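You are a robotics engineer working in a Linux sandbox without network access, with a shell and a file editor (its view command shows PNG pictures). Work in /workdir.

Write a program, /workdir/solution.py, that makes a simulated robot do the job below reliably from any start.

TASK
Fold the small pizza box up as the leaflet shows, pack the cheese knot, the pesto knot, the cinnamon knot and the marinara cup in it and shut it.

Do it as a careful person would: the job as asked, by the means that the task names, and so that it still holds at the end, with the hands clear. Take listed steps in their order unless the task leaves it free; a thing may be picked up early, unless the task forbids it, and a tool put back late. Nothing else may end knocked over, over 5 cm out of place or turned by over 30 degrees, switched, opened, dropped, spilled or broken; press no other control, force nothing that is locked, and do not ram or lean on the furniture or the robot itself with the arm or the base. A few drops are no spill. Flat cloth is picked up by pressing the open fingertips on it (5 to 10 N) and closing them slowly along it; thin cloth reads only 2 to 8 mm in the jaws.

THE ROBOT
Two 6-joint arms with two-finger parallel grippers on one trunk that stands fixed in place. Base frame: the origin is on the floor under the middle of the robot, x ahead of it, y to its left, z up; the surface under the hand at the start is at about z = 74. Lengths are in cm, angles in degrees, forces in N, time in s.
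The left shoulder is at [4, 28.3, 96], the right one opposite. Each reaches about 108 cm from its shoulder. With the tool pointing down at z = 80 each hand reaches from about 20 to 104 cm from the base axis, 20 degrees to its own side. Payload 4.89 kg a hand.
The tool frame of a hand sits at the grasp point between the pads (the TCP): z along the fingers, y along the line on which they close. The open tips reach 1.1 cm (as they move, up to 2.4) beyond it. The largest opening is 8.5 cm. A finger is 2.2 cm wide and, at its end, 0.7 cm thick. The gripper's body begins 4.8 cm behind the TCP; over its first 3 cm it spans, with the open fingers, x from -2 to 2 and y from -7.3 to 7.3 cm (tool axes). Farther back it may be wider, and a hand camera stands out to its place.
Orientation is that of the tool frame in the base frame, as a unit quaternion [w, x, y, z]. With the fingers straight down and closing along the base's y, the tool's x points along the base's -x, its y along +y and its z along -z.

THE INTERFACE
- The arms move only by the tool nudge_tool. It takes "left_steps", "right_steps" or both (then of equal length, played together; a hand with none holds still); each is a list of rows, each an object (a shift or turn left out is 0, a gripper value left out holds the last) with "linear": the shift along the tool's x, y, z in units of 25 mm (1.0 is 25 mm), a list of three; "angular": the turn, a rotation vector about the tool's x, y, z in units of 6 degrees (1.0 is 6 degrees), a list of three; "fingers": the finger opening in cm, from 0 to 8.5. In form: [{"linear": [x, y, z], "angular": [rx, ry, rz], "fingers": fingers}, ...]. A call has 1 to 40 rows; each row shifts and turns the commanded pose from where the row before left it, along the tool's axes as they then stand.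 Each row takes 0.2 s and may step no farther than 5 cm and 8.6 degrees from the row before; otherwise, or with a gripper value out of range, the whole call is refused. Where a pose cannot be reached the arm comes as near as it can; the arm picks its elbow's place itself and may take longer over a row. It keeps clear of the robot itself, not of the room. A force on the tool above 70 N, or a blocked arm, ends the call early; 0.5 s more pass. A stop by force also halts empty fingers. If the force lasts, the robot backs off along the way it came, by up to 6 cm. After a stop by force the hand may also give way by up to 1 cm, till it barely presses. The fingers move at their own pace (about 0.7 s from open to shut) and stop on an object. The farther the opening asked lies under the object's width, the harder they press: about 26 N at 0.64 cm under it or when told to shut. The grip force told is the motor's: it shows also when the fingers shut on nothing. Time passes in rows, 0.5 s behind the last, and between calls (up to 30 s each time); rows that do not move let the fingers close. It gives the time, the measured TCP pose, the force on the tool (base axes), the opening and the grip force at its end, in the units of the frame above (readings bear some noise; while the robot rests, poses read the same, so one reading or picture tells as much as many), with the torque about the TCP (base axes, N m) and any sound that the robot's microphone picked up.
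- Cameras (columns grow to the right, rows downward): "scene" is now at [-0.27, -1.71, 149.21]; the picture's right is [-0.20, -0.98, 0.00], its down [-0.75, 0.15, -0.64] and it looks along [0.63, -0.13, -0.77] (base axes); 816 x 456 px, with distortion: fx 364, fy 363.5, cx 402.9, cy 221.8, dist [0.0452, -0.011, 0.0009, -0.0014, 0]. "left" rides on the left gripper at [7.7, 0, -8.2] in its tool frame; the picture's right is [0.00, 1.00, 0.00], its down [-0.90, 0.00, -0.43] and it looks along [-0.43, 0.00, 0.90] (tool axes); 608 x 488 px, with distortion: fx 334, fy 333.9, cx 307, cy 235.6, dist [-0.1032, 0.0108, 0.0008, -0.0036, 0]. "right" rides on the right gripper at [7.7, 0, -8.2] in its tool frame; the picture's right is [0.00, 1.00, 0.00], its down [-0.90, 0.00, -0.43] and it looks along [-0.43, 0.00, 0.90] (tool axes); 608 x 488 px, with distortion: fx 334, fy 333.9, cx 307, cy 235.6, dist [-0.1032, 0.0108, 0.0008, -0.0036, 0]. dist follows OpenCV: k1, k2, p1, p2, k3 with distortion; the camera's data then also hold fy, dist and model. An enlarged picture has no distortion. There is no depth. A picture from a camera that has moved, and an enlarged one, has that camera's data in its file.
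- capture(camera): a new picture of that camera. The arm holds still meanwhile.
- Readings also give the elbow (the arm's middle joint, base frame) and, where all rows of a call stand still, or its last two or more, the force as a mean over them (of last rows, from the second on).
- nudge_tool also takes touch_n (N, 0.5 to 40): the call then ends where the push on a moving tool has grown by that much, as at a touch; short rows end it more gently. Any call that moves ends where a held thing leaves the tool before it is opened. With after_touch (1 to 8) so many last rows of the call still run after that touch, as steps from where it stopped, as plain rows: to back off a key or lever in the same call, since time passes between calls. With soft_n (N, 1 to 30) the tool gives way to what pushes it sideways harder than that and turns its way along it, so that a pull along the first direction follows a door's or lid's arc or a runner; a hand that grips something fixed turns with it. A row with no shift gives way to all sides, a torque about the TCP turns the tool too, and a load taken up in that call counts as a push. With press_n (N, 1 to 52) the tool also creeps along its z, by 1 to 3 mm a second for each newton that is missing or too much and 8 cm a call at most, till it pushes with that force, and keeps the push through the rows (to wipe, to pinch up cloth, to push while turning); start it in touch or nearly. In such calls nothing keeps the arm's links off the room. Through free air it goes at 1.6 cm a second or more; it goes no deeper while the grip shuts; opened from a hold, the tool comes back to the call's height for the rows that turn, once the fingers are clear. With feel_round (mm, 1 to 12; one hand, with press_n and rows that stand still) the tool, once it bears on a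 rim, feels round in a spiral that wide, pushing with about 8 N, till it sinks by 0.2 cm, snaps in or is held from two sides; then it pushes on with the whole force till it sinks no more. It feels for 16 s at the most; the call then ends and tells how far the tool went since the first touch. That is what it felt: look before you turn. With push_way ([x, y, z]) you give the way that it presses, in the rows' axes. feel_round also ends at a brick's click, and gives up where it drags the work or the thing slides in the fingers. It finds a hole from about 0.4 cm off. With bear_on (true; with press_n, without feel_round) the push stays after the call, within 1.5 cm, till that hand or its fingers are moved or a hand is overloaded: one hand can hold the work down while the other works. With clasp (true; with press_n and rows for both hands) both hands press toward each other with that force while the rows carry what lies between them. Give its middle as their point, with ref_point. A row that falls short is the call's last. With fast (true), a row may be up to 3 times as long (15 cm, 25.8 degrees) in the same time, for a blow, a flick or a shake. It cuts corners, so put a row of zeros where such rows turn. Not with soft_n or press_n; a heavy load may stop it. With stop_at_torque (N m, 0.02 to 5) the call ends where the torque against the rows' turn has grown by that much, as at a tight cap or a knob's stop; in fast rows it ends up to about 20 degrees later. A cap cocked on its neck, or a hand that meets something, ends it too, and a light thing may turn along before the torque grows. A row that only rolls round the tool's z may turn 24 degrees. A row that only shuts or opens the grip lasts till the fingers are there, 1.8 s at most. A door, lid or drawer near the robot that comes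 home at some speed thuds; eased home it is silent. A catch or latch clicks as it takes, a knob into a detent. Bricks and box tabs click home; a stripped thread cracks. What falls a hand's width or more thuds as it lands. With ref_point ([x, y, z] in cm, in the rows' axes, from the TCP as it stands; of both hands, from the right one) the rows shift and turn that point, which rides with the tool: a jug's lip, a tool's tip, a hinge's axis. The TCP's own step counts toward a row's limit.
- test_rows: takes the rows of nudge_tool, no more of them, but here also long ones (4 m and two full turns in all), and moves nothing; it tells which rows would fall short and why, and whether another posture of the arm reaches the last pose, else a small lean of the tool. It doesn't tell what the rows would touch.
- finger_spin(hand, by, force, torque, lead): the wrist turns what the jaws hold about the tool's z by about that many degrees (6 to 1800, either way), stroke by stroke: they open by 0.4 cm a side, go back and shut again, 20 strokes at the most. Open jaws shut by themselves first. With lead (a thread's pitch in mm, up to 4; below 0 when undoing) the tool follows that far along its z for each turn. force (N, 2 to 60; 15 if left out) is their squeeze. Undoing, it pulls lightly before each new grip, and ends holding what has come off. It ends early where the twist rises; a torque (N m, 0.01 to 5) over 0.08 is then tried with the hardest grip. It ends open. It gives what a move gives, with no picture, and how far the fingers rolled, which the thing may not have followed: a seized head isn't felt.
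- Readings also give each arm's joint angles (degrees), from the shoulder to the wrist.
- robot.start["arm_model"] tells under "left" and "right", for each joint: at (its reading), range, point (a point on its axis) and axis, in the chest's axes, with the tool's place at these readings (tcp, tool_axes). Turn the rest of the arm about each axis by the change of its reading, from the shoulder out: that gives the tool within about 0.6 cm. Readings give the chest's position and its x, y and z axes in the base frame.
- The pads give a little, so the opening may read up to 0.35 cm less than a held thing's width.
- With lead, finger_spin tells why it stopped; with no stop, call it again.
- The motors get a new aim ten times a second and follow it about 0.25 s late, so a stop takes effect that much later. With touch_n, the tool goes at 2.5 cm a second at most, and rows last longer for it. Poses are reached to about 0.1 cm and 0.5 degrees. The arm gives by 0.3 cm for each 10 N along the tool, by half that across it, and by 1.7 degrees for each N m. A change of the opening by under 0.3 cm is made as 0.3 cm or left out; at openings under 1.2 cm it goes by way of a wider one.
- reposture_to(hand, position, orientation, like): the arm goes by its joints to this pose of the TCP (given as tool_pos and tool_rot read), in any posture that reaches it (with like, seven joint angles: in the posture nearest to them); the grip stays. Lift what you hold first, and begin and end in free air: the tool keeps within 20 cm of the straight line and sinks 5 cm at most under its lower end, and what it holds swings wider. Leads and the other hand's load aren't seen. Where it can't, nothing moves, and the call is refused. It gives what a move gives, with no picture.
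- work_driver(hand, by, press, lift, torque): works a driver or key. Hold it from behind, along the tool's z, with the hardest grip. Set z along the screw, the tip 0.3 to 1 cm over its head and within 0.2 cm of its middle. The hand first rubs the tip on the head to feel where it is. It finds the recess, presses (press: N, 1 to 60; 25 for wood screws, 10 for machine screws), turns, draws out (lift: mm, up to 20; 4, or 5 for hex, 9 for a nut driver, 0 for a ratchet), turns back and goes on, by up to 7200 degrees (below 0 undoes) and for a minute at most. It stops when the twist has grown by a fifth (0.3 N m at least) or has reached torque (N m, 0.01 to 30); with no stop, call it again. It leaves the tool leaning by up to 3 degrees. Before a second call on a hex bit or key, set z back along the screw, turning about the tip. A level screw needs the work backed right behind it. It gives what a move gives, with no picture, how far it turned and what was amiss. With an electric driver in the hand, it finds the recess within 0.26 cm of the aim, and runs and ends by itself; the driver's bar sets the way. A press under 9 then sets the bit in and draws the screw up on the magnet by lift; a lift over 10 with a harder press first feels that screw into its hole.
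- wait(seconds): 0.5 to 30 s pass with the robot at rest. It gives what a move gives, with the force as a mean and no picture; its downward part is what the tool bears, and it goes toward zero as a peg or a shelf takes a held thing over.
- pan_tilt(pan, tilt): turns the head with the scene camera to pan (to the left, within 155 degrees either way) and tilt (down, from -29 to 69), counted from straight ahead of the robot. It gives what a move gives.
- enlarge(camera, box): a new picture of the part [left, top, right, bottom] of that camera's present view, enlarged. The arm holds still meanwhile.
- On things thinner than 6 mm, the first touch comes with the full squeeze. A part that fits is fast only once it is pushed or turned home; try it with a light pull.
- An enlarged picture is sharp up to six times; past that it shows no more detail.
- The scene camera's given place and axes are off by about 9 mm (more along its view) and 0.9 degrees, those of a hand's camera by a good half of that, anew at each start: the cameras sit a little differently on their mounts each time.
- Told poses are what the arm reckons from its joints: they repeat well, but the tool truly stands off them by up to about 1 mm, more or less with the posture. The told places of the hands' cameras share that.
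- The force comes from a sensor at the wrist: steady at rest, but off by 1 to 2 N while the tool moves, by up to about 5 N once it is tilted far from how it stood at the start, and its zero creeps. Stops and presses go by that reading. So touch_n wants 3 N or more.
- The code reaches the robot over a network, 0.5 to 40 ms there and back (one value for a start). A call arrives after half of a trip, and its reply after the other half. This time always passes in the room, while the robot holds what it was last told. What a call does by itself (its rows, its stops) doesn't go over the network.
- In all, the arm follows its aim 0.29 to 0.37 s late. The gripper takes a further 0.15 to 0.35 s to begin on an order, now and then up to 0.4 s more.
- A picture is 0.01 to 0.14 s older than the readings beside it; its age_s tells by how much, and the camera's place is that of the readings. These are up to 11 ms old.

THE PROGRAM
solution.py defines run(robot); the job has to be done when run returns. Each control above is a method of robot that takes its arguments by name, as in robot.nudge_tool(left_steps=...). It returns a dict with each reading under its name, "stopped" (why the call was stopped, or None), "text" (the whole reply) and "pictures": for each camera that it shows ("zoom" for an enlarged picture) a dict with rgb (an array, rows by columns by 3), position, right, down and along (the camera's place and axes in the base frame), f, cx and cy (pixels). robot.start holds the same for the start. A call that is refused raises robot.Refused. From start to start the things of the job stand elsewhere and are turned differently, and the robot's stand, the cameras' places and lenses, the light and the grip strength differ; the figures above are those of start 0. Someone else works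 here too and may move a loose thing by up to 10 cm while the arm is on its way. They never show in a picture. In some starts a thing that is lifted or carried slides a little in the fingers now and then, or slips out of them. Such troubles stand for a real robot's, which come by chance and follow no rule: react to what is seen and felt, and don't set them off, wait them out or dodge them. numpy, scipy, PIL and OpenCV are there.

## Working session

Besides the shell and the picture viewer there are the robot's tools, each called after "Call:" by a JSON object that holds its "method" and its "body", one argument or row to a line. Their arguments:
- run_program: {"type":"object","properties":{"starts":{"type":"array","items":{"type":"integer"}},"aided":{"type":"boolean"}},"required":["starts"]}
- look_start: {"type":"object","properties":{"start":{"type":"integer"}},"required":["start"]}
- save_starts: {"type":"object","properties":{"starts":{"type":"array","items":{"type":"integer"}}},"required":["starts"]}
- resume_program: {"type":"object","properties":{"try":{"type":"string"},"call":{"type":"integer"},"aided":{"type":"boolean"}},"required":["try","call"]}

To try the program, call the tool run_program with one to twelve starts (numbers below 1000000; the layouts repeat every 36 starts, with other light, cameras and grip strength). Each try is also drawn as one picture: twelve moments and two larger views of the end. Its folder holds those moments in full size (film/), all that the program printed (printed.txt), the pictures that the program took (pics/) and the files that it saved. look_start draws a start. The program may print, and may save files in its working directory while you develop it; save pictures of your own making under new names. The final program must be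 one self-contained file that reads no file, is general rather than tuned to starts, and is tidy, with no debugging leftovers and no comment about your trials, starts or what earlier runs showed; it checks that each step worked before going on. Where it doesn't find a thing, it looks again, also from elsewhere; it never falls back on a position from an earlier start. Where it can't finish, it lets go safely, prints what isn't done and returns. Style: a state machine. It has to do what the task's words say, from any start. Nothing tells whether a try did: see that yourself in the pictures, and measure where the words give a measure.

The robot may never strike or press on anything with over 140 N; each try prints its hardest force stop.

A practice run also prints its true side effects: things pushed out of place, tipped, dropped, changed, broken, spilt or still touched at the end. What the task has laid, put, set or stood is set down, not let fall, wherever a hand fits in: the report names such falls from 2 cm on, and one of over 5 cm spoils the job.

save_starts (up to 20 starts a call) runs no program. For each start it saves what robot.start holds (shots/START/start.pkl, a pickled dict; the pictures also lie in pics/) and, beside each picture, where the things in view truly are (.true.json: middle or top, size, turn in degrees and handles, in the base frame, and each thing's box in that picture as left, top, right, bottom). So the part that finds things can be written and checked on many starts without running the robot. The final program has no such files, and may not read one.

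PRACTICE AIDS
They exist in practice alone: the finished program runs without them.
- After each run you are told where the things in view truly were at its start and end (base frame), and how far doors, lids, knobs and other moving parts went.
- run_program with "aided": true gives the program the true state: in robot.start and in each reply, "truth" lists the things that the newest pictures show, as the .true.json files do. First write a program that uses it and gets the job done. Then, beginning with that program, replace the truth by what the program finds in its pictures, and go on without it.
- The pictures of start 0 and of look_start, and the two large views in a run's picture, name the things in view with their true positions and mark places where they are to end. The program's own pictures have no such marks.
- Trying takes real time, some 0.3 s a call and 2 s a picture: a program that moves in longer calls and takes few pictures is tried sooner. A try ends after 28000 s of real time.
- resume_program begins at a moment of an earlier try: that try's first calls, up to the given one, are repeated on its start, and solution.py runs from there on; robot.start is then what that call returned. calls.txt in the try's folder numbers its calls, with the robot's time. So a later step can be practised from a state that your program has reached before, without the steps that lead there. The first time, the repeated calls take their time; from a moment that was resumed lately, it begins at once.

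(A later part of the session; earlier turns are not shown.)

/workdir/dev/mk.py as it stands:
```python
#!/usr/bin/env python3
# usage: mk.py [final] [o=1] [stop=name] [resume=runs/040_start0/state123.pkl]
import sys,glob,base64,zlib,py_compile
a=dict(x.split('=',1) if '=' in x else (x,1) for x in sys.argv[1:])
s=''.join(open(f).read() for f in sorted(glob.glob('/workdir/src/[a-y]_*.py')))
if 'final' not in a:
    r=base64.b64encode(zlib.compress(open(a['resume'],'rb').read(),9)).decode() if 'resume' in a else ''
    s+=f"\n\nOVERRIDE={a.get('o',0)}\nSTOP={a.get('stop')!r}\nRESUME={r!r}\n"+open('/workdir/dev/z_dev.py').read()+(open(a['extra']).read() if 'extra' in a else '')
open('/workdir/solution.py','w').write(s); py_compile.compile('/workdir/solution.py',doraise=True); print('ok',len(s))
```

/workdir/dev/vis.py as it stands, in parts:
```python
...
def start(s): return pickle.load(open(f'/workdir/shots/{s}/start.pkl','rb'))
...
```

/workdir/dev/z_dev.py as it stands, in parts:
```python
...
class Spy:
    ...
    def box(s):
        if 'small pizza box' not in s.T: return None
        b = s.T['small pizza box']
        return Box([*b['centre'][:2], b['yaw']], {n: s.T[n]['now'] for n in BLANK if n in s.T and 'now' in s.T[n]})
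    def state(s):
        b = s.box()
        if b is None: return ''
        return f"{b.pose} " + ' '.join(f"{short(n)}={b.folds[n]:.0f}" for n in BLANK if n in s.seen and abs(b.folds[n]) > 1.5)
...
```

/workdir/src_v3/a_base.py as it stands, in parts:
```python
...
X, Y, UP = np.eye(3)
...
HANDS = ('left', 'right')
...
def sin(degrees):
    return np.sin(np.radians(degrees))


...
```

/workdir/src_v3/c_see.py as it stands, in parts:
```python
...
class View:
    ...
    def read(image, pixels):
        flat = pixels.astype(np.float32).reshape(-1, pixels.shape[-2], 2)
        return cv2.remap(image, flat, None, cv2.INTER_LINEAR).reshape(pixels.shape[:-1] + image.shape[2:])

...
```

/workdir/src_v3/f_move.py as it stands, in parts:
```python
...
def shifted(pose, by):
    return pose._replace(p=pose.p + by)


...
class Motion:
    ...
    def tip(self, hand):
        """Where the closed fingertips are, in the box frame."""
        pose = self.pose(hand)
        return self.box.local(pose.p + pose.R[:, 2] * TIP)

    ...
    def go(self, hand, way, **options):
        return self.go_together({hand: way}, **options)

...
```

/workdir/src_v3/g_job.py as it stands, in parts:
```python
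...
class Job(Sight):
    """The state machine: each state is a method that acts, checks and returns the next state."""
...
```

```bash
cd /workdir && cat > dev/x_lift2.py <<'E'

def run(robot):
    import builtins
    P = builtins.print
    P('\n'.join(l for l in robot.start['text'].split('\n') if 'force' in l or 'torque' in l))
    spy = Spy(robot); job = spy.job = Job(spy)
    for c in ('scene', 'left', 'right'): spy.capture(camera=c)
    job.box = spy.box(); P(spy.state())
    def show(tag):
        P(tag, *(f"{h[0]} tip {job.tip(h)} F {job.read(h,'force') @ job.box.axes} T {job.read(h,'torque')@ job.box.axes}" for h in HANDS), spy.state(), job.reading['stopped'] if 'stopped' in job.reading else '')
    show('start')
    hand = max(HANDS, key=lambda h: abs(job.tip(h)[0])); side = np.sign(job.tip(hand)[0])
    out = job.box.axes @ (X * side)
    heights = np.cumsum(np.minimum(0.08 * 1.18 ** np.arange(40), 0.45)); reach = 5.1
    heights = heights[heights < reach * sin(38)]
    base = job.aim[hand]
    way = [shifted(base, out * (np.sqrt(reach ** 2 - h ** 2) - reach) + UP * (h - 0.03)) for h in heights]
    for k in range(0, len(way)):
        try: job.go(hand, way[k:k + 1], step=1)
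        except Trouble as e: P('STOP', e); show('after'); break
        spy.capture(camera='left'); show(k)
E
python3 dev/mk.py extra=dev/x_lift2.py
```

```text
ok 106985
```

Call:
{"method": "resume_program", "body": {
  "try": "074_start437",
  "call": 36,
  "aided": true
}}

```text
start 437: the program ran to its end; ended at 87 s after 27 calls; force stops 0; side effects: knot box is still touched; knot box right side is still touched; picture: runs/077_start437/film.png
truly, at the start (base frame, cm): small pizza box middle [78.0, -23.2, 74.1], turned 166.0 degrees; cheese knot middle [82.9, 13.7, 75.7], turned -44.0 degrees; small pizza box inside top [77.9, -23.4, 74.3], turned 166.0 degrees; pesto knot middle [89.0, 7.9, 75.7], turned 6.0 degrees; cinnamon knot middle [88.7, 19.8, 75.7], turned 56.0 degrees; marinara cup middle [94.8, 14.0, 75.7], turned -44.0 degrees; small pizza box back wall middle [75.0, -35.1, 74.1], turned to -0.0 degrees (shut 90.0, open 0.0); small pizza box lid middle [72.2, -46.5, 74.1], turned to 0.0 degrees (shut 90.0, open 0.0); small pizza box right back ear middle [63.7, -32.2, 74.1], turned to 0.0 degrees (shut 90.0, open 0.0); small pizza box right lid wing middle [61.7, -44.2, 74.1], turned to 0.0 degrees (shut 90.0, open 0.0); small pizza box left lid wing middle [82.5, -49.4, 74.1], turned to 0.0 degrees (shut 90.0, open 0.0); small pizza box left back ear middle [86.4, -37.9, 74.1], turned to 0.0 degrees (shut 90.0, open 0.0); small pizza box lid flap middle [69.5, -57.4, 74.1], turned to 0.0 degrees (shut 90.0, open 0.0); small pizza box right side middle [66.6, -20.4, 74.1], turned to 0.0 degrees (shut 90.0, open 0.0); order tray middle [88.8, 13.9, 74.6], turned -44.0 degrees; small pizza box left side middle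 [89.3, -26.1, 74.1], turned to 0.0 degrees (shut 90.0, open 0.0)
truly, at the end (base frame, cm): small pizza box middle [79.0, -23.8, 74.1], turned 165.0 degrees; small pizza box inside top [78.9, -24.0, 74.3], turned 165.0 degrees; pesto knot middle [89.0, 7.9, 75.7], turned 6.0 degrees; marinara cup middle [94.8, 14.0, 75.7], turned -44.0 degrees; small pizza box right side middle [68.0, -20.8, 75.5], turned to 32.0 degrees (shut 90.0, open 0.0); small pizza box back wall middle [75.8, -35.6, 74.1], turned to 0.0 degrees (shut 90.0, open 0.0); small pizza box left side middle [90.3, -26.9, 74.2], turned to 0.0 degrees (shut 90.0, open 0.0); small pizza box left back ear middle [87.1, -38.6, 74.2], turned to 0.1 degrees (shut 90.0, open 0.0); small pizza box right front ear middle [71.3, -9.0, 75.5], turned to 0.0 degrees (shut 90.0, open 0.0); small pizza box right back ear middle [64.9, -32.6, 75.5], turned to 0.1 degrees (shut 90.0, open 0.0); small pizza box front wall middle [82.2, -12.0, 74.2], turned to 0.0 degrees (shut 90.0, open 0.0); small pizza box left front ear middle [93.5, -15.0, 74.2], turned to 0.0 degrees (shut 90.0, open 0.0); small pizza box wall top middle [82.9, -9.2, 74.2], turned to -0.0 degrees (shut 90.0, open 0.0); small pizza box lid middle [72.7, -46.9, 74.2], turned to -0.0 degrees (shut 90.0, open 0.0); small pizza box inner wall middle [83.7, -6.5, 74.2], turned to -0.0 degrees (shut 90.0, open 0.0); small pizza box left lid wing middle [83.0, -50.0, 74.2], turned to 0.0 degrees (shut 90.0, open 0.0)
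truly, parts that move: small pizza box back wall turns from 90 (shut) to 0 (open) degrees: -0 at the start, -0 to -0 on the way, 0 at the end; small pizza box lid turns from 90 (shut) to 0 (open) degrees: 0 at the start, 0 to 0 on the way, -0 at the end; small pizza box right back ear turns from 90 (shut) to 0 (open) degrees: 0 at the start, 0 to 0.1 on the way, 0.1 at the end; small pizza box right lid wing turns from 90 (shut) to 0 (open) degrees: 0 at the start, 0 to 0 on the way, 0 at the end; small pizza box left lid wing turns from 90 (shut) to 0 (open) degrees: 0 at the start, 0 to 0 on the way, 0 at the end; small pizza box left back ear turns from 90 (shut) to 0 (open) degrees: 0 at the start, 0 to 0.1 on the way, 0.1 at the end; small pizza box lid flap turns from 90 (shut) to 0 (open) degrees: 0 at the start, 0 to 0 on the way, 0 at the end; small pizza box right side turns from 90 (shut) to 0 (open) degrees: 0 at the start, 0 to 32 on the way, 32 at the end
left_force: [-23.0, 10.6, 7.2]
left_mean force: [-22.98, 10.74, 7.12]
left_torque: [0.2, 0.36, 0.03]
left_grasp_force: 21.9
right_force: [6.0, -2.3, 41.4]
right_mean force: [5.83, -2.14, 41.41]
right_torque: [-0.26, -0.13, -0.04]
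right_grasp_force: 21.7
[ 78.8 -23.7 165. ] 
start l tip [15.29 -0.17  0.06] F [24.96 -4.29  7.2 ] T [-0.1  -0.4   0.03] r tip [-2.26  3.    0.63] F [-6.39  0.67 41.4 ] T [ 0.22  0.19 -0.04] [ 78.8 -23.7 165. ]  None
0 l tip [15.28 -0.18  0.06] F [23.7  -4.21  6.6 ] T [-0.09 -0.43  0.03] r tip [-2.29  3.01  0.62] F [-5.7   1.58 43.5 ] T [ 0.26  0.17 -0.01] [ 78.8 -23.7 165. ]  None
1 l tip [15.25 -0.18  0.06] F [23.66 -2.15  5.  ] T [-0.05 -0.44  0.  ] r tip [-2.31  3.01  0.63] F [-6.24  1.64 43.3 ] T [0.24 0.17 0.02] [ 78.8 -23.8 165. ]  None
2 l tip [15.24 -0.17  0.06] F [20.98 -2.56  2.8 ] T [-0.02 -0.4   0.01] r tip [-2.36  3.01  0.63] F [-6.43  1.59 43.7 ] T [0.26 0.19 0.  ] [ 78.9 -23.8 165. ]  None
3 l tip [15.23 -0.16  0.06] F [20.34 -2.11  0.7 ] T [-0.05 -0.4   0.  ] r tip [-2.37  3.02  0.63] F [-6.82  1.49 43.6 ] T [0.26 0.18 0.  ] [ 78.9 -23.8 165. ]  None
4 l tip [15.22 -0.19  0.2 ] F [19.86 -2.24 -0.9 ] T [-0.01 -0.43  0.  ] r tip [-2.39  3.01  0.63] F [-7.18  1.29 43.7 ] T [0.29 0.2  0.  ] [ 78.9 -23.8 165. ] RS=2 None
5 l tip [15.19 -0.21  0.36] F [20.92 -1.95 -1.  ] T [-0.07 -0.37  0.  ] r tip [-2.4   3.02  0.63] F [-7.76  1.54 43.5 ] T [0.23 0.21 0.01] [ 78.9 -23.8 165. ] RS=3 None
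6 l tip [15.13 -0.21  0.62] F [20.89 -1.44 -0.9 ] T [-0.15 -0.33  0.  ] r tip [-2.41  3.02  0.63] F [-7.98  1.18 43.3 ] T [ 0.27  0.24 -0.01] [ 78.9 -23.8 165. ] RS=6 None
7 l tip [15.08 -0.2   0.91] F [20.58 -1.84 -0.5 ] T [-0.13 -0.44  0.  ] r tip [-2.4   3.02  0.63] F [-8.2   1.22 43.2 ] T [0.27 0.26 0.  ] [ 78.9 -23.8 165. ] RS=10 None
8 l tip [15.01 -0.21  1.19] F [19.37 -1.95 -0.6 ] T [-0.1  -0.55  0.01] r tip [-2.42  3.02  0.63] F [-8.8   1.16 43.1 ] T [ 0.29  0.25 -0.01] [ 78.9 -23.8 165. ] RS=13 None
9 l tip [14.92 -0.18  1.47] F [22.17 -2.76  0.1 ] T [-0.16 -0.58  0.03] r tip [-2.44  3.02  0.63] F [-9.58  1.37 42.9 ] T [0.26 0.23 0.02] [ 79.  -23.8 165. ] RS=16 None
10 l tip [14.65 -0.19  2.19] F [21.53 -3.45  3.3 ] T [-0.12 -0.45  0.02] r tip [-2.45  3.03  0.63] F [-10.02   1.46  42.8 ] T [0.24 0.25 0.02] [ 79.  -23.8 165. ] RS=25 None
11 l tip [14.36 -0.21  2.75] F [19.04 -3.08  5.3 ] T [-0.05 -0.43  0.02] r tip [-2.45  3.03  0.63] F [-10.09   1.33  42.6 ] T [0.25 0.26 0.03] [ 79.  -23.8 165. ] RS=32 None
```

```bash
cd /workdir && python3 dev/mk.py final && cmp solution.py dev/final_v4.py && echo same; grep -n -i -E "debug|trial|truth|pickle|open\(|todo|start [0-9]|earlier" solution.py; grep -n "print(" solution.py; python3 -m pyflakes solution.py 2>/dev/null | head
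```

```text
ok 99894
same
520:            trials = product(*(np.arange(a, b + 1, step) for a, b in zip(low, high)))
521:            trials = [[box.folds[name] for name in names], [90] * len(names), *trials]
524:                best = max(trials, key=lambda folds: likeness(guess.folded(dict(zip(names, folds)))))
525:                trials = [best, *np.clip(best + step * around, low, high)]
538:def footprint(box, grow=0.0):
556:    on, around = footprint(box, -1.5), footprint(box, 7) & ~footprint(box, 2)
676:        blank = footprint(box, 1.5)
1550:                print(f'{state.__name__.replace("_", " ")}: {trouble}')
1558:            print('Not done:', ', '.join(task.name for group in self.pending() for task in group))
```

Call:
{"method": "run_program", "body": {
  "starts": [504,505,510,512,515,517,519,522,525,527,530,538]
}}

```text
start 504: the program ran to its end; ended at 1140 s after 467 calls; force stops 0; side effects: none; picture: runs/078_start504/film.png
truly, at the start (base frame, cm): small pizza box middle [78.5, -23.0, 74.1], turned -136.0 degrees; cheese knot middle [51.6, 12.8, 75.7], turned -92.0 degrees; small pizza box inside top [78.6, -23.1, 74.3], turned -136.0 degrees; pesto knot middle [51.3, 4.4, 75.7], turned -42.0 degrees; cinnamon knot middle [60.0, 12.6, 75.7], turned 8.0 degrees; marinara cup middle [59.7, 4.2, 75.7], turned -92.0 degrees; small pizza box right side middle [70.0, -31.1, 74.1], turned to 0.0 degrees (shut 90.0, open 0.0); small pizza box right back ear middle [78.4, -39.9, 74.1], turned to 0.0 degrees (shut 90.0, open 0.0); small pizza box back wall middle [86.9, -31.8, 74.1], turned to -0.0 degrees (shut 90.0, open 0.0); small pizza box right front ear middle [61.6, -22.2, 74.1], turned to -0.0 degrees (shut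 90.0, open 0.0); small pizza box right lid wing middle [87.5, -48.0, 74.1], turned to 0.0 degrees (shut 90.0, open 0.0); order tray middle [55.6, 8.5, 74.6], turned -92.0 degrees; small pizza box front wall middle [70.1, -14.1, 74.1], turned to -0.0 degrees (shut 90.0, open 0.0); small pizza box lid middle [95.0, -40.3, 74.1], turned to 0.0 degrees (shut 90.0, open 0.0); small pizza box wall top middle [68.1, -12.1, 74.1], turned to -0.0 degrees (shut 90.0, open 0.0); small pizza box inner wall middle [66.1, -10.0, 74.1], turned to 0.0 degrees (shut 90.0, open 0.0)
truly, at the end (base frame, cm): small pizza box middle [78.0, -22.4, 74.1], turned -177.0 degrees; cheese knot middle [74.8, -26.1, 75.6], turned -86.0 degrees; small pizza box inside top [78.0, -22.6, 74.3], turned -177.0 degrees; pesto knot middle [81.6, -25.7, 75.6], turned -40.0 degrees; cinnamon knot middle [74.4, -19.5, 75.6], turned 12.0 degrees; marinara cup middle [81.3, -19.0, 75.6], turned -98.0 degrees; small pizza box wall top middle [77.5, -13.1, 79.2], turned to 92.6 degrees (shut 90.0, open 0.0); small pizza box front wall middle [77.5, -12.8, 76.7], turned to 89.5 degrees (shut 90.0, open 0.0); small pizza box lid flap middle [77.5, -13.9, 77.1], turned to 87.5 degrees (shut 90.0, open 0.0); small pizza box inner wall middle [77.5, -13.5, 76.7], turned to 86.6 degrees (shut 90.0, open 0.0); small pizza box lid middle [78.0, -23.1, 79.2], turned to 92.3 degrees (shut 90.0, open 0.0); small pizza box right lid wing middle [69.4, -23.3, 77.2], turned to 91.2 degrees (shut 90.0, open 0.0); small pizza box right side middle [68.9, -22.9, 76.7], turned to 90.2 degrees (shut 90.0, open 0.0); small pizza box right back ear middle [72.2, -31.9, 76.7], turned to 93.1 degrees (shut 90.0, open 0.0);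 small pizza box left lid wing middle [86.7, -22.3, 77.2], turned to 90.6 degrees (shut 90.0, open 0.0); small pizza box back wall middle [78.5, -32.2, 76.7], turned to 87.9 degrees (shut 90.0, open 0.0)
truly, parts that move: small pizza box right side turns from 90 (shut) to 0 (open) degrees: 0 at the start, 0 to 158.5 on the way, 90.2 at the end; small pizza box right back ear turns from 90 (shut) to 0 (open) degrees: 0 at the start, -70.6 to 166.1 on the way, 93.1 at the end; small pizza box back wall turns from 90 (shut) to 0 (open) degrees: -0 at the start, -1.7 to 90.6 on the way, 87.9 at the end; small pizza box right front ear turns from 90 (shut) to 0 (open) degrees: -0 at the start, -70.7 to 164.5 on the way, 89.6 at the end; small pizza box right lid wing turns from 90 (shut) to 0 (open) degrees: 0 at the start, 0 to 157.4 on the way, 91.2 at the end; small pizza box front wall turns from 90 (shut) to 0 (open) degrees: -0 at the start, -0 to 90.5 on the way, 89.5 at the end; small pizza box lid turns from 90 (shut) to 0 (open) degrees: 0 at the start, 0 to 92.3 on the way, 92.3 at the end; small pizza box wall top turns from 90 (shut) to 0 (open) degrees: -0 at the start, -0.1 to 97.4 on the way, 92.6 at the end

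start 505: the program ran to its end; ended at 1231 s after 495 calls; force stops 0; side effects: none; picture: runs/078_start505/film.png
truly, at the start (base frame, cm): small pizza box middle [83.0, -19.7, 74.1], turned -171.0 degrees; cheese knot middle [57.4, 5.7, 75.7], turned 1.0 degrees; small pizza box inside top [83.0, -19.9, 74.3], turned -171.0 degrees; pesto knot middle [65.8, 5.9, 75.7], turned 51.0 degrees; cinnamon knot middle [57.3, 14.1, 75.7], turned 101.0 degrees; marinara cup middle [65.7, 14.3, 75.7], turned 1.0 degrees; order tray middle [61.6, 10.0, 74.6], turned 1.0 degrees; small pizza box right side middle [71.4, -21.5, 74.1], turned to 0.0 degrees (shut 90.0, open 0.0); small pizza box right back ear middle [73.2, -33.5, 74.1], turned to 0.0 degrees (shut 90.0, open 0.0); small pizza box right front ear middle [69.5, -9.3, 74.1], turned to -0.0 degrees (shut 90.0, open 0.0)
truly, at the end (base frame, cm): small pizza box middle [80.2, -15.0, 74.1], turned 173.0 degrees; cheese knot middle [76.5, -18.2, 75.6], turned -7.0 degrees; small pizza box inside top [80.2, -15.2, 74.3], turned 173.0 degrees; pesto knot middle [83.2, -19.0, 75.6], turned 42.0 degrees; cinnamon knot middle [77.2, -11.3, 75.6], turned 92.0 degrees; marinara cup middle [83.9, -12.3, 75.6], turned -7.0 degrees; small pizza box wall top middle [81.4, -5.8, 79.2], turned to 92.8 degrees (shut 90.0, open 0.0); small pizza box front wall middle [81.4, -5.4, 76.7], turned to 89.5 degrees (shut 90.0, open 0.0); small pizza box lid flap middle [81.3, -6.6, 77.0], turned to 87.2 degrees (shut 90.0, open 0.0); small pizza box inner wall middle [81.3, -6.1, 76.7], turned to 86.3 degrees (shut 90.0, open 0.0); small pizza box lid middle [80.1, -15.7, 79.2], turned to 92.5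 degrees (shut 90.0, open 0.0); small pizza box right lid wing middle [71.6, -14.3, 77.2], turned to 90.5 degrees (shut 90.0, open 0.0); small pizza box right side middle [71.2, -13.9, 76.7], turned to 90.1 degrees (shut 90.0, open 0.0); small pizza box right back ear middle [72.9, -23.5, 76.7], turned to 91.5 degrees (shut 90.0, open 0.0); small pizza box back wall middle [79.1, -24.7, 76.7], turned to 87.8 degrees (shut 90.0, open 0.0); small pizza box left lid wing middle [88.8, -16.4, 77.2], turned to 91.0 degrees (shut 90.0, open 0.0)
truly, parts that move: small pizza box right side turns from 90 (shut) to 0 (open) degrees: 0 at the start, 0 to 157.8 on the way, 90.1 at the end; small pizza box right back ear turns from 90 (shut) to 0 (open) degrees: 0 at the start, -68.4 to 163.7 on the way, 91.5 at the end; small pizza box right front ear turns from 90 (shut) to 0 (open) degrees: -0 at the start, -68.5 to 164 on the way, 89.6 at the end; small pizza box back wall turns from 90 (shut) to 0 (open) degrees: -0 at the start, -0.9 to 90.5 on the way, 87.8 at the end; small pizza box wall top turns from 90 (shut) to 0 (open) degrees: -0 at the start, -0 to 97.4 on the way, 92.8 at the end; small pizza box front wall turns from 90 (shut) to 0 (open) degrees: -0 at the start, -0 to 90.5 on the way, 89.5 at the end; small pizza box inner wall turns from 90 (shut) to 0 (open) degrees: 0 at the start, 0 to 103.3 on the way, 86.3 at the end; small pizza box left front ear turns from 90 (shut) to 0 (open) degrees: -0 at the start, -65.9 to 162.1 on the way, 89.6 at the end

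start 510: the program ran to its end; ended at 1170 s after 483 calls; force stops 0; side effects: none; picture: runs/078_start510/film.png
truly, at the start (base frame, cm): small pizza box middle [71.8, -9.4, 74.1], turned -118.0 degrees; cheese knot middle [43.9, 20.3, 75.7], turned -73.0 degrees; small pizza box inside top [72.0, -9.5, 74.3], turned -118.0 degrees; pesto knot middle [46.4, 12.3, 75.7], turned -23.0 degrees; cinnamon knot middle [52.0, 22.7, 75.7], turned 27.0 degrees; marinara cup middle [54.4, 14.7, 75.7], turned -73.0 degrees; small pizza box right front ear middle [55.5, -14.0, 74.1], turned to -0.0 degrees (shut 90.0, open 0.0); small pizza box front wall middle [61.1, -3.7, 74.1], turned to -0.0 degrees (shut 90.0, open 0.0); small pizza box wall top middle [58.5, -2.3, 74.1], turned to -0.0 degrees (shut 90.0, open 0.0); small pizza box inner wall middle [56.0, -1.0, 74.1], turned to -0.0 degrees (shut 90.0, open 0.0); small pizza box right side middle [66.3, -19.8, 74.1], turned to 0.0 degrees (shut 90.0, open 0.0); order tray middle [49.2, 17.5, 74.6], turned -73.0 degrees; small pizza box left front ear middle [66.6, 6.7, 74.1], turned to -0.0 degrees (shut 90.0, open 0.0); small pizza box right back ear middle [77.1, -25.5, 74.1], turned to 0.0 degrees (shut 90.0, open 0.0); small pizza box left side middle [77.4, 0.9, 74.1], turned to 0.0 degrees (shut 90.0, open 0.0); small pizza box back wall middle [82.6, -15.2, 74.1], turned to -0.0 degrees (shut 90.0, open 0.0)
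truly, at the end (base frame, cm): small pizza box inside top [66.6, 0.8, 74.3], turned -156.0 degrees; small pizza box lid middle [66.8, 0.3, 79.3], turned to 92.1 degrees (shut 90.0, open 0.0); small pizza box right lid wing middle [58.8, -3.0, 77.3], turned to 91.6 degrees (shut 90.0, open 0.0); small pizza box wall top middle [62.7, 9.4, 79.2], turned to 93.0 degrees (shut 90.0, open 0.0); small pizza box right side middle [58.2, -2.8, 76.7], turned to 90.2 degrees (shut 90.0, open 0.0); small pizza box lid flap middle [63.0, 8.7, 77.2], turned to 87.5 degrees (shut 90.0, open 0.0); small pizza box inner wall middle [62.8, 9.1, 76.7], turned to 86.2 degrees (shut 90.0, open 0.0); small pizza box back wall middle [70.6, -8.0, 76.7], turned to 87.7 degrees (shut 90.0, open 0.0); small pizza box front wall middle [62.5, 9.7, 76.7], turned to 89.5 degrees (shut 90.0, open 0.0); small pizza box left lid wing middle [74.5, 4.2, 77.3], turned to 91.8 degrees (shut 90.0, open 0.0); small pizza box left side middle [74.8, 4.7, 76.7], turned to 90.8 degrees (shut 90.0, open 0.0); order tray middle [49.2, 17.5, 74.6], turned -73.0 degrees
truly, parts that move: small pizza box right front ear turns from 90 (shut) to 0 (open) degrees: -0 at the start, -68.8 to 165.2 on the way, 89.6 at the end; small pizza box front wall turns from 90 (shut) to 0 (open) degrees: -0 at the start, -0.1 to 90.5 on the way, 89.5 at the end; small pizza box wall top turns from 90 (shut) to 0 (open) degrees: -0 at the start, -0.1 to 97.7 on the way, 93 at the end; small pizza box inner wall turns from 90 (shut) to 0 (open) degrees: -0 at the start, -0 to 99.2 on the way, 86.2 at the end; small pizza box right side turns from 90 (shut) to 0 (open) degrees: 0 at the start, 0 to 157.9 on the way, 90.2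 at the end; small pizza box left front ear turns from 90 (shut) to 0 (open) degrees: -0 at the start, -68.7 to 164.7 on the way, 89.6 at the end; small pizza box right back ear turns from 90 (shut) to 0 (open) degrees: 0 at the start, -68.7 to 162.8 on the way, 91.3 at the end; small pizza box left side turns from 90 (shut) to 0 (open) degrees: 0 at the start, 0 to 157.9 on the way, 90.8 at the end

start 512: the program ran to its end; ended at 1093 s after 450 calls; force stops 0; side effects: none; picture: runs/078_start512/film.png
truly, at the start (base frame, cm): small pizza box middle [70.2, -12.4, 74.1], turned -145.0 degrees; cheese knot middle [61.0, 28.8, 75.7], turned -161.0 degrees; small pizza box inside top [70.3, -12.6, 74.3], turned -145.0 degrees; pesto knot middle [53.0, 26.1, 75.7], turned -111.0 degrees; cinnamon knot middle [63.7, 20.9, 75.7], turned -61.0 degrees; marinara cup middle [55.8, 18.2, 75.7], turned -161.0 degrees; small pizza box right side middle [60.6, -19.2, 74.1], turned to -0.0 degrees (shut 90.0, open 0.0); order tray middle [58.4, 23.5, 74.6], turned -161.0 degrees; small pizza box right front ear middle [53.6, -9.2, 74.1], turned to -0.0 degrees (shut 90.0, open 0.0); small pizza box right back ear middle [67.7, -29.1, 74.1], turned to 0.0 degrees (shut 90.0, open 0.0); small pizza box front wall middle [63.1, -2.5, 74.1], turned to -0.0 degrees (shut 90.0, open 0.0); small pizza box back wall middle [77.3, -22.4, 74.1], turned to -0.0 degrees (shut 90.0, open 0.0); small pizza box wall top middle [61.5, -0.1, 74.1], turned to -0.0 degrees (shut 90.0, open 0.0); small pizza box inner wall middle [59.8, 2.2, 74.1], turned to 0.0 degrees (shut 90.0, open 0.0); small pizza box left side middle [79.8, -5.7, 74.1], turned to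 0.0 degrees (shut 90.0, open 0.0); small pizza box right lid wing middle [75.5, -38.4, 74.1], turned to 0.0 degrees (shut 90.0, open 0.0)
truly, at the end (base frame, cm): small pizza box inside top [63.7, -4.9, 74.3], turned -143.0 degrees; small pizza box lid middle [64.0, -5.2, 78.9], turned to 92.5 degrees (shut 90.0, open 0.0); small pizza box wall top middle [58.0, 2.7, 79.2], turned to 91.0 degrees (shut 90.0, open 0.0); small pizza box right lid wing middle [56.9, -10.2, 76.9], turned to 91.0 degrees (shut 90.0, open 0.0); small pizza box right side middle [56.4, -10.3, 76.7], turned to 90.7 degrees (shut 90.0, open 0.0); small pizza box inner wall middle [58.2, 2.3, 76.7], turned to 88.2 degrees (shut 90.0, open 0.0); small pizza box lid flap middle [58.4, 2.1, 76.5], turned to 87.7 degrees (shut 90.0, open 0.0); small pizza box front wall middle [57.8, 2.9, 76.7], turned to 89.5 degrees (shut 90.0, open 0.0); small pizza box back wall middle [69.5, -12.5, 76.7], turned to 89.6 degrees (shut 90.0, open 0.0); small pizza box left lid wing middle [70.7, 0.3, 76.9], turned to 91.1 degrees (shut 90.0, open 0.0); small pizza box left side middle [70.9, 0.8, 76.7], turned to 89.6 degrees (shut 90.0, open 0.0); order tray middle [58.4, 23.5, 74.6], turned -161.0 degrees
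truly, parts that move: small pizza box right side turns from 90 (shut) to 0 (open) degrees: -0 at the start, -0 to 158.1 on the way, 90.7 at the end; small pizza box right front ear turns from 90 (shut) to 0 (open) degrees: -0 at the start, -69.3 to 161.7 on the way, 89.6 at the end; small pizza box right back ear turns from 90 (shut) to 0 (open) degrees: 0 at the start, -69.3 to 163.2 on the way, 91.8 at the end; small pizza box front wall turns from 90 (shut) to 0 (open) degrees: -0 at the start, -0 to 90.6 on the way, 89.5 at the end; small pizza box back wall turns from 90 (shut) to 0 (open) degrees: -0 at the start, -0.1 to 90.6 on the way, 89.6 at the end; small pizza box wall top turns from 90 (shut) to 0 (open) degrees: -0 at the start, -0 to 97.5 on the way, 91 at the end; small pizza box inner wall turns from 90 (shut) to 0 (open) degrees: 0 at the start, -0.7 to 102.4 on the way, 88.2 at the end; small pizza box left side turns from 90 (shut) to 0 (open) degrees: 0 at the start, 0 to 154.8 on the way, 89.6 at the end

start 515: the program ran to its end; ended at 1187 s after 485 calls; force stops 0; side effects: none; picture: runs/078_start515/film.png
truly, at the start (base frame, cm): small pizza box middle [81.4, -4.7, 74.1], turned -159.0 degrees; cheese knot middle [60.7, 24.2, 75.7], turned 148.0 degrees; small pizza box inside top [81.5, -4.9, 74.3], turned -159.0 degrees; pesto knot middle [53.6, 28.7, 75.7], turned -162.0 degrees; cinnamon knot middle [56.3, 17.1, 75.7], turned -112.0 degrees; marinara cup middle [49.2, 21.5, 75.7], turned 148.0 degrees; small pizza box right side middle [70.5, -8.9, 74.1], turned to 0.0 degrees (shut 90.0, open 0.0); small pizza box right back ear middle [74.9, -20.3, 74.1], turned to 0.0 degrees (shut 90.0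, open 0.0); small pizza box right front ear middle [66.1, 2.5, 74.1], turned to -0.0 degrees (shut 90.0, open 0.0); order tray middle [54.9, 22.9, 74.6], turned 148.0 degrees; small pizza box back wall middle [85.8, -16.1, 74.1], turned to -0.0 degrees (shut 90.0, open 0.0); small pizza box front wall middle [77.0, 6.7, 74.1], turned to -0.0 degrees (shut 90.0, open 0.0); small pizza box right lid wing middle [80.2, -31.2, 74.1], turned to 0.0 degrees (shut 90.0, open 0.0); small pizza box wall top middle [75.9, 9.4, 74.1], turned to -0.0 degrees (shut 90.0, open 0.0); small pizza box inner wall middle [74.9, 12.0, 74.1], turned to -0.0 degrees (shut 90.0, open 0.0); small pizza box lid middle [90.0, -27.0, 74.1], turned to 0.0 degrees (shut 90.0, open 0.0)
truly, at the end (base frame, cm): small pizza box inside top [81.6, -12.2, 74.3], turned -174.0 degrees; small pizza box lid middle [81.7, -12.7, 78.9], turned to 93.9 degrees (shut 90.0, open 0.0); small pizza box wall top middle [80.6, -2.7, 79.3], turned to 89.3 degrees (shut 90.0, open 0.0); small pizza box right lid wing middle [73.0, -13.4, 76.9], turned to 91.5 degrees (shut 90.0, open 0.0); small pizza box right side middle [72.5, -13.0, 76.7], turned to 90.2 degrees (shut 90.0, open 0.0); small pizza box inner wall middle [80.6, -3.1, 76.7], turned to 89.9 degrees (shut 90.0, open 0.0); small pizza box lid flap middle [80.6, -3.5, 76.5], turned to 86.0 degrees (shut 90.0, open 0.0); small pizza box back wall middle [82.7, -21.7, 76.7], turned to 88.2 degrees (shut 90.0, open 0.0); small pizza box front wall middle [80.5, -2.4, 76.7], turned to 89.4 degrees (shut 90.0, open 0.0); small pizza box left lid wing middle [90.2, -11.4, 76.9], turned to 92.2 degrees (shut 90.0, open 0.0); small pizza box left side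 middle [90.7, -11.0, 76.7], turned to 90.4 degrees (shut 90.0, open 0.0); box leaflet middle [100.7, 15.0, 87.3], turned -54.0 degrees
truly, parts that move: small pizza box right side turns from 90 (shut) to 0 (open) degrees: 0 at the start, 0 to 158.6 on the way, 90.2 at the end; small pizza box right back ear turns from 90 (shut) to 0 (open) degrees: 0 at the start, -70.9 to 167.4 on the way, 94.4 at the end; small pizza box right front ear turns from 90 (shut) to 0 (open) degrees: -0 at the start, -70.9 to 163.1 on the way, 89.6 at the end; small pizza box back wall turns from 90 (shut) to 0 (open) degrees: -0 at the start, -0.6 to 90.5 on the way, 88.2 at the end; small pizza box front wall turns from 90 (shut) to 0 (open) degrees: -0 at the start, -0 to 90.5 on the way, 89.4 at the end; small pizza box right lid wing turns from 90 (shut) to 0 (open) degrees: 0 at the start, 0 to 157.9 on the way, 91.5 at the end; small pizza box wall top turns from 90 (shut) to 0 (open) degrees: -0 at the start, -0 to 97.4 on the way, 89.3 at the end; small pizza box inner wall turns from 90 (shut) to 0 (open) degrees: -0 at the start, -0 to 109.9 on the way, 89.9 at the end

start 517: the program ran to its end; ended at 1152 s after 475 calls; force stops 0; side effects: none; picture: runs/078_start517/film.png
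truly, at the start (base frame, cm): small pizza box middle [72.6, -3.1, 74.1], turned -162.0 degrees; cheese knot middle [60.9, 28.3, 75.7], turned 111.0 degrees; small pizza box inside top [72.7, -3.3, 74.3], turned -162.0 degrees; pesto knot middle [57.9, 36.1, 75.7], turned 161.0 degrees; cinnamon knot middle [53.1, 25.3, 75.7], turned -149.0 degrees; marinara cup middle [50.0, 33.1, 75.7], turned 111.0 degrees; small pizza box right front ear middle [57.8, 5.0, 74.1], turned to -0.0 degrees (shut 90.0, open 0.0); small pizza box right side middle [61.5, -6.7, 74.1], turned to 0.0 degrees (shut 90.0, open 0.0); small pizza box front wall middle [68.9, 8.5, 74.1], turned to -0.0 degrees (shut 90.0, open 0.0); small pizza box wall top middle [68.1, 11.3, 74.1], turned to -0.0 degrees (shut 90.0, open 0.0); small pizza box inner wall middle [67.2, 14.0, 74.1], turned to 0.0 degrees (shut 90.0, open 0.0); order tray middle [55.5, 30.7, 74.6], turned 111.0 degrees; small pizza box right back ear middle [65.2, -18.3, 74.1], turned to 0.0 degrees (shut 90.0, open 0.0); small pizza box back wall middle [76.3, -14.8, 74.1], turned to -0.0 degrees (shut 90.0, open 0.0); small pizza box left front ear middle [80.1, 12.1, 74.1], turned to -0.0 degrees (shut 90.0, open 0.0); small pizza box left side middle [83.8, 0.4, 74.1], turned to -0.0 degrees (shut 90.0, open 0.0)
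truly, at the end (base frame, cm): small pizza box inside top [72.6, 2.7, 74.3], turned 180.0 degrees; small pizza box lid middle [72.6, 2.1, 79.3], turned to 91.8 degrees (shut 90.0, open 0.0); small pizza box right lid wing middle [63.9, 2.5, 77.3], turned to 91.1 degrees (shut 90.0, open 0.0); small pizza box wall top middle [72.6, 12.2, 79.2], turned to 92.4 degrees (shut 90.0, open 0.0); small pizza box right side middle [63.5, 2.9, 76.7], turned to 91.2 degrees (shut 90.0, open 0.0); small pizza box lid flap middle [72.6, 11.4, 77.3], turned to 87.9 degrees (shut 90.0, open 0.0); small pizza box back wall middle [72.6, -6.9, 76.7], turned to 87.7 degrees (shut 90.0, open 0.0); small pizza box inner wall middle [72.6, 11.8, 76.7], turned to 86.8 degrees (shut 90.0, open 0.0); small pizza box front wall middle [72.6, 12.5, 76.7], turned to 89.5 degrees (shut 90.0, open 0.0); small pizza box left lid wing middle [81.1, 2.5, 77.3], turned to 94.5 degrees (shut 90.0, open 0.0); small pizza box left side middle [81.7, 2.8, 76.7], turned to 90.3 degrees (shut 90.0, open 0.0); order tray middle [55.5, 30.7, 74.6], turned 111.0 degrees; box leaflet middle [98.3, 26.1, 87.3], turned -53.0 degrees
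truly, parts that move: small pizza box right front ear turns from 90 (shut) to 0 (open) degrees: -0 at the start, -71.6 to 162.7 on the way, 89.6 at the end; small pizza box right side turns from 90 (shut) to 0 (open) degrees: 0 at the start, 0 to 158.8 on the way, 91.2 at the end; small pizza box front wall turns from 90 (shut) to 0 (open) degrees: -0 at the start, -0 to 90.5 on the way, 89.5 at the end; small pizza box wall top turns from 90 (shut) to 0 (open) degrees: -0 at the start, -0 to 97.5 on the way, 92.4 at the end; small pizza box inner wall turns from 90 (shut) to 0 (open) degrees: 0 at the start, 0 to 103.4 on the way, 86.8 at the end; small pizza box right back ear turns from 90 (shut) to 0 (open) degrees: 0 at the start, -71.6 to 164.7 on the way, 92.6 at the end; small pizza box back wall turns from 90 (shut) to 0 (open) degrees: -0 at the start, -0.1 to 90.6 on the way, 87.7 at the end; small pizza box left front ear turns from 90 (shut) to 0 (open) degrees: -0 at the start, -68.3 to 161.9 on the way, 89.6 at the end

start 519: the program ran to its end; ended at 1096 s after 457 calls; force stops 0; side effects: none; picture: runs/078_start519/film.png
truly, at the start (base frame, cm): small pizza box middle [76.8, -21.5, 74.1], turned -164.0 degrees; cheese knot middle [55.5, 23.0, 75.7], turned -135.0 degrees; small pizza box inside top [76.8, -21.7, 74.3], turned -164.0 degrees; pesto knot middle [49.6, 17.1, 75.7], turned -85.0 degrees; cinnamon knot middle [61.4, 17.1, 75.7], turned -35.0 degrees; marinara cup middle [55.5, 11.1, 75.7], turned -135.0 degrees; small pizza box right front ear middle [62.2, -12.9, 74.1], turned to -0.0 degrees (shut 90.0, open 0.0); small pizza box right side middle [65.5, -24.7, 74.1], turned to 0.0 degrees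 (shut 90.0, open 0.0); order tray middle [55.5, 17.1, 74.6], turned -135.0 degrees; small pizza box front wall middle [73.4, -9.7, 74.1], turned to -0.0 degrees (shut 90.0, open 0.0); small pizza box wall top middle [72.6, -7.0, 74.1], turned to -0.0 degrees (shut 90.0, open 0.0); small pizza box inner wall middle [71.9, -4.2, 74.1], turned to 0.0 degrees (shut 90.0, open 0.0); small pizza box right back ear middle [68.9, -36.4, 74.1], turned to 0.0 degrees (shut 90.0, open 0.0); small pizza box back wall middle [80.1, -33.2, 74.1], turned to -0.0 degrees (shut 90.0, open 0.0)
truly, at the end (base frame, cm): small pizza box inside top [63.2, -7.4, 74.3], turned -146.0 degrees; small pizza box lid middle [63.5, -7.9, 78.9], turned to 94.0 degrees (shut 90.0, open 0.0); small pizza box wall top middle [57.9, 0.5, 79.2], turned to 92.7 degrees (shut 90.0, open 0.0); small pizza box right lid wing middle [56.1, -12.4, 76.9], turned to 90.9 degrees (shut 90.0, open 0.0); small pizza box right side middle [55.5, -12.3, 76.7], turned to 90.0 degrees (shut 90.0, open 0.0); small pizza box inner wall middle [58.1, 0.2, 76.7], turned to 86.5 degrees (shut 90.0, open 0.0); small pizza box lid flap middle [58.4, -0.2, 76.5], turned to 85.8 degrees (shut 90.0, open 0.0); small pizza box front wall middle [57.7, 0.8, 76.7], turned to 89.5 degrees (shut 90.0, open 0.0); small pizza box back wall middle [68.5, -15.4, 76.7], turned to 88.0 degrees (shut 90.0, open 0.0); small pizza box left lid wing middle [70.5, -2.8, 76.9], turned to 91.2 degrees (shut 90.0, open 0.0); small pizza box left side middle [70.7, -2.2, 76.7], turned to 90.1 degrees (shut 90.0, open 0.0); order tray middle [55.5, 17.1, 74.6], turned -135.0 degrees
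truly, parts that move: small pizza box right front ear turns from 90 (shut) to 0 (open) degrees: -0 at the start, -64.6 to 166.8 on the way, 89.6 at the end; small pizza box right side turns from 90 (shut) to 0 (open) degrees: 0 at the start, 0 to 156.7 on the way, 90 at the end; small pizza box front wall turns from 90 (shut) to 0 (open) degrees: -0 at the start, -0 to 90.5 on the way, 89.5 at the end; small pizza box wall top turns from 90 (shut) to 0 (open) degrees: -0 at the start, -0 to 97.9 on the way, 92.7 at the end; small pizza box inner wall turns from 90 (shut) to 0 (open) degrees: 0 at the start, 0 to 107 on the way, 86.5 at the end; small pizza box right back ear turns from 90 (shut) to 0 (open) degrees: 0 at the start, -64.6 to 162.7 on the way, 91.8 at the end; small pizza box back wall turns from 90 (shut) to 0 (open) degrees: -0 at the start, -0.6 to 90.5 on the way, 88 at the end; small pizza box left side turns from 90 (shut) to 0 (open) degrees: -0 at the start, -0 to 157.4 on the way, 90.1 at the end

start 522: the program ran to its end; ended at 1153 s after 478 calls; force stops 0; side effects: none; picture: runs/078_start522/film.png
truly, at the start (base frame, cm): small pizza box middle [71.1, -18.8, 74.1], turned -153.0 degrees; cheese knot middle [39.9, 3.0, 75.7], turned -24.0 degrees; small pizza box inside top [71.2, -19.0, 74.3], turned -153.0 degrees; pesto knot middle [47.6, -0.5, 75.7], turned 26.0 degrees; cinnamon knot middle [43.4, 10.6, 75.7], turned 76.0 degrees; marinara cup middle [51.0, 7.2, 75.7], turned -24.0 degrees; order tray middle [45.5, 5.1, 74.6], turned -24.0 degrees; small pizza box right side middle [60.7, -24.1, 74.1], turned to -0.0 degrees (shut 90.0, open 0.0); small pizza box right back ear middle [66.2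, -35.0, 74.1], turned to 0.0 degrees (shut 90.0, open 0.0); small pizza box back wall middle [76.7, -29.8, 74.1], turned to -0.0 degrees (shut 90.0, open 0.0); small pizza box right front ear middle [55.2, -13.2, 74.1], turned to -0.0 degrees (shut 90.0, open 0.0); small pizza box inner wall middle [63.1, -2.8, 74.1], turned to -0.0 degrees (shut 90.0, open 0.0); small pizza box right lid wing middle [72.5, -45.3, 74.1], turned to 0.0 degrees (shut 90.0, open 0.0); small pizza box front wall middle [65.6, -7.9, 74.1], turned to -0.0 degrees (shut 90.0, open 0.0); small pizza box wall top middle [64.3, -5.3, 74.1], turned to -0.0 degrees (shut 90.0, open 0.0); small pizza box lid middle [81.9, -40.2, 74.1], turned to -0.0 degrees (shut 90.0, open 0.0)
truly, at the end (base frame, cm): small pizza box inside top [71.8, -2.6, 74.3], turned -164.0 degrees; small pizza box lid middle [72.0, -3.0, 78.9], turned to 93.9 degrees (shut 90.0, open 0.0); small pizza box wall top middle [69.2, 6.6, 79.2], turned to 91.0 degrees (shut 90.0, open 0.0); small pizza box right lid wing middle [63.6, -5.1, 76.9], turned to 92.0 degrees (shut 90.0, open 0.0); small pizza box right side middle [63.0, -4.9, 76.7], turned to 90.5 degrees (shut 90.0, open 0.0); small pizza box inner wall middle [69.3, 6.2, 76.7], turned to 88.2 degrees (shut 90.0, open 0.0); small pizza box lid flap middle [69.4, 5.8, 76.5], turned to 86.0 degrees (shut 90.0, open 0.0); small pizza box front wall middle [69.1, 6.9, 76.7], turned to 89.4 degrees (shut 90.0, open 0.0); small pizza box back wall middle [74.4, -11.8, 76.7], turned to 88.2 degrees (shut 90.0, open 0.0); small pizza box left lid wing middle [80.2, -0.4, 76.9], turned to 91.8 degrees (shut 90.0, open 0.0); small pizza box left side middle [80.6, 0.1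, 76.7], turned to 90.6 degrees (shut 90.0, open 0.0); order tray middle [45.5, 5.1, 74.6], turned -24.0 degrees; box leaflet middle [102.9, 4.6, 87.3], turned -32.0 degrees
truly, parts that move: small pizza box right side turns from 90 (shut) to 0 (open) degrees: -0 at the start, -0 to 158.6 on the way, 90.5 at the end; small pizza box right back ear turns from 90 (shut) to 0 (open) degrees: 0 at the start, -70.8 to 165.7 on the way, 93.5 at the end; small pizza box back wall turns from 90 (shut) to 0 (open) degrees: -0 at the start, -0.5 to 90.6 on the way, 88.2 at the end; small pizza box right front ear turns from 90 (shut) to 0 (open) degrees: -0 at the start, -70.9 to 162.1 on the way, 89.6 at the end; small pizza box inner wall turns from 90 (shut) to 0 (open) degrees: -0 at the start, -0 to 106.2 on the way, 88.2 at the end; small pizza box right lid wing turns from 90 (shut) to 0 (open) degrees: 0 at the start, 0 to 158.6 on the way, 92 at the end; small pizza box front wall turns from 90 (shut) to 0 (open) degrees: -0 at the start, -0 to 90.5 on the way, 89.4 at the end; small pizza box wall top turns from 90 (shut) to 0 (open) degrees: -0 at the start, -0 to 97.4 on the way, 91 at the end

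start 525: the program ran to its end; ended at 1009 s after 441 calls; force stops 0; side effects: none; picture: runs/078_start525/film.png
truly, at the start (base frame, cm): small pizza box middle [74.6, -23.5, 74.1], turned -175.0 degrees; cheese knot middle [70.3, 22.9, 75.7], turned -113.0 degrees; small pizza box inside top [74.6, -23.6, 74.3], turned -175.0 degrees; pesto knot middle [67.1, 15.1, 75.7], turned -63.0 degrees; cinnamon knot middle [78.0, 19.6, 75.7], turned -13.0 degrees; marinara cup middle [74.8, 11.9, 75.7], turned -113.0 degrees; small pizza box right back ear middle [64.1, -36.7, 74.1], turned to 0.0 degrees (shut 90.0, open 0.0); small pizza box right side middle [62.9, -24.6, 74.1], turned to 0.0 degrees (shut 90.0, open 0.0); small pizza box back wall middle [75.7, -35.6, 74.1], turned to -0.0 degrees (shut 90.0, open 0.0); small pizza box right lid wing middle [66.2, -48.6, 74.1], turned to 0.0 degrees (shut 90.0, open 0.0); small pizza box lid middle [76.8, -47.3, 74.1], turned to 0.0 degrees (shut 90.0, open 0.0); small pizza box right front ear middle [61.8, -12.4, 74.1], turned to -0.0 degrees (shut 90.0, open 0.0); small pizza box front wall middle [73.4, -11.3, 74.1], turned to -0.0 degrees (shut 90.0, open 0.0); small pizza box left back ear middle [87.4, -34.5, 74.1], turned to 0.0 degrees (shut 90.0, open 0.0); small pizza box left side middle [86.2, -22.4, 74.1], turned to 0.0 degrees (shut 90.0, open 0.0); small pizza box wall top middle [73.2, -8.4, 74.1], turned to -0.0 degrees (shut 90.0, open 0.0)
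truly, at the end (base frame, cm): small pizza box middle [68.3, -14.6, 74.1], turned -174.0 degrees; cheese knot middle [65.2, -18.7, 75.6], turned -106.0 degrees; small pizza box inside top [68.3, -14.8, 74.3], turned -174.0 degrees; pesto knot middle [72.1, -18.0, 75.6], turned -57.0 degrees; cinnamon knot middle [64.5, -11.8, 75.6], turned -7.0 degrees; marinara cup middle [71.4, -11.1, 75.6], turned -106.0 degrees; small pizza box wall top middle [67.3, -5.3, 79.3], turned to 90.0 degrees (shut 90.0, open 0.0); small pizza box front wall middle [67.2, -5.0, 76.7], turned to 89.4 degrees (shut 90.0, open 0.0); small pizza box inner wall middle [67.3, -5.7, 76.7], turned to 89.2 degrees (shut 90.0, open 0.0); small pizza box lid flap middle [67.4, -6.1, 76.5], turned to 86.3 degrees (shut 90.0, open 0.0); small pizza box lid middle [68.3, -15.3, 78.9], turned to 93.6 degrees (shut 90.0, open 0.0); small pizza box left lid wing middle [77.0, -14.1, 76.9], turned to 90.5 degrees (shut 90.0, open 0.0); small pizza box left side middle [77.4, -13.7, 76.7], turned to 90.6 degrees (shut 90.0, open 0.0); order tray middle [72.5, 17.4, 74.6], turned -113.0 degrees; small pizza box left back ear middle [75.5, -23.2, 76.7], turned to 91.3 degrees (shut 90.0, open 0.0); small pizza box back wall middle [69.3, -24.3, 76.7], turned to 88.5 degrees (shut 90.0, open 0.0)
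truly, parts that move: small pizza box right back ear turns from 90 (shut) to 0 (open) degrees: 0 at the start, -68.2 to 167.2 on the way, 94.4 at the end; small pizza box right side turns from 90 (shut) to 0 (open) degrees: 0 at the start, 0 to 157.8 on the way, 90.8 at the end; small pizza box back wall turns from 90 (shut) to 0 (open) degrees: -0 at the start, -0.1 to 90.5 on the way, 88.5 at the end; small pizza box right lid wing turns from 90 (shut) to 0 (open) degrees: 0 at the start, 0 to 158.6 on the way, 91.9 at the end; small pizza box lid turns from 90 (shut) to 0 (open) degrees: 0 at the start, 0 to 93.6 on the way, 93.6 at the end; small pizza box right front ear turns from 90 (shut) to 0 (open) degrees: -0 at the start, -68.2 to 164.8 on the way, 89.6 at the end; small pizza box front wall turns from 90 (shut) to 0 (open) degrees: -0 at the start, -0 to 90.5 on the way, 89.4 at the end; small pizza box left back ear turns from 90 (shut) to 0 (open) degrees: 0 at the start, -68.4 to 162.1 on the way, 91.3 at the end

start 527: the program ran to its end; ended at 1045 s after 452 calls; force stops 0; side effects: none; picture: runs/078_start527/film.png
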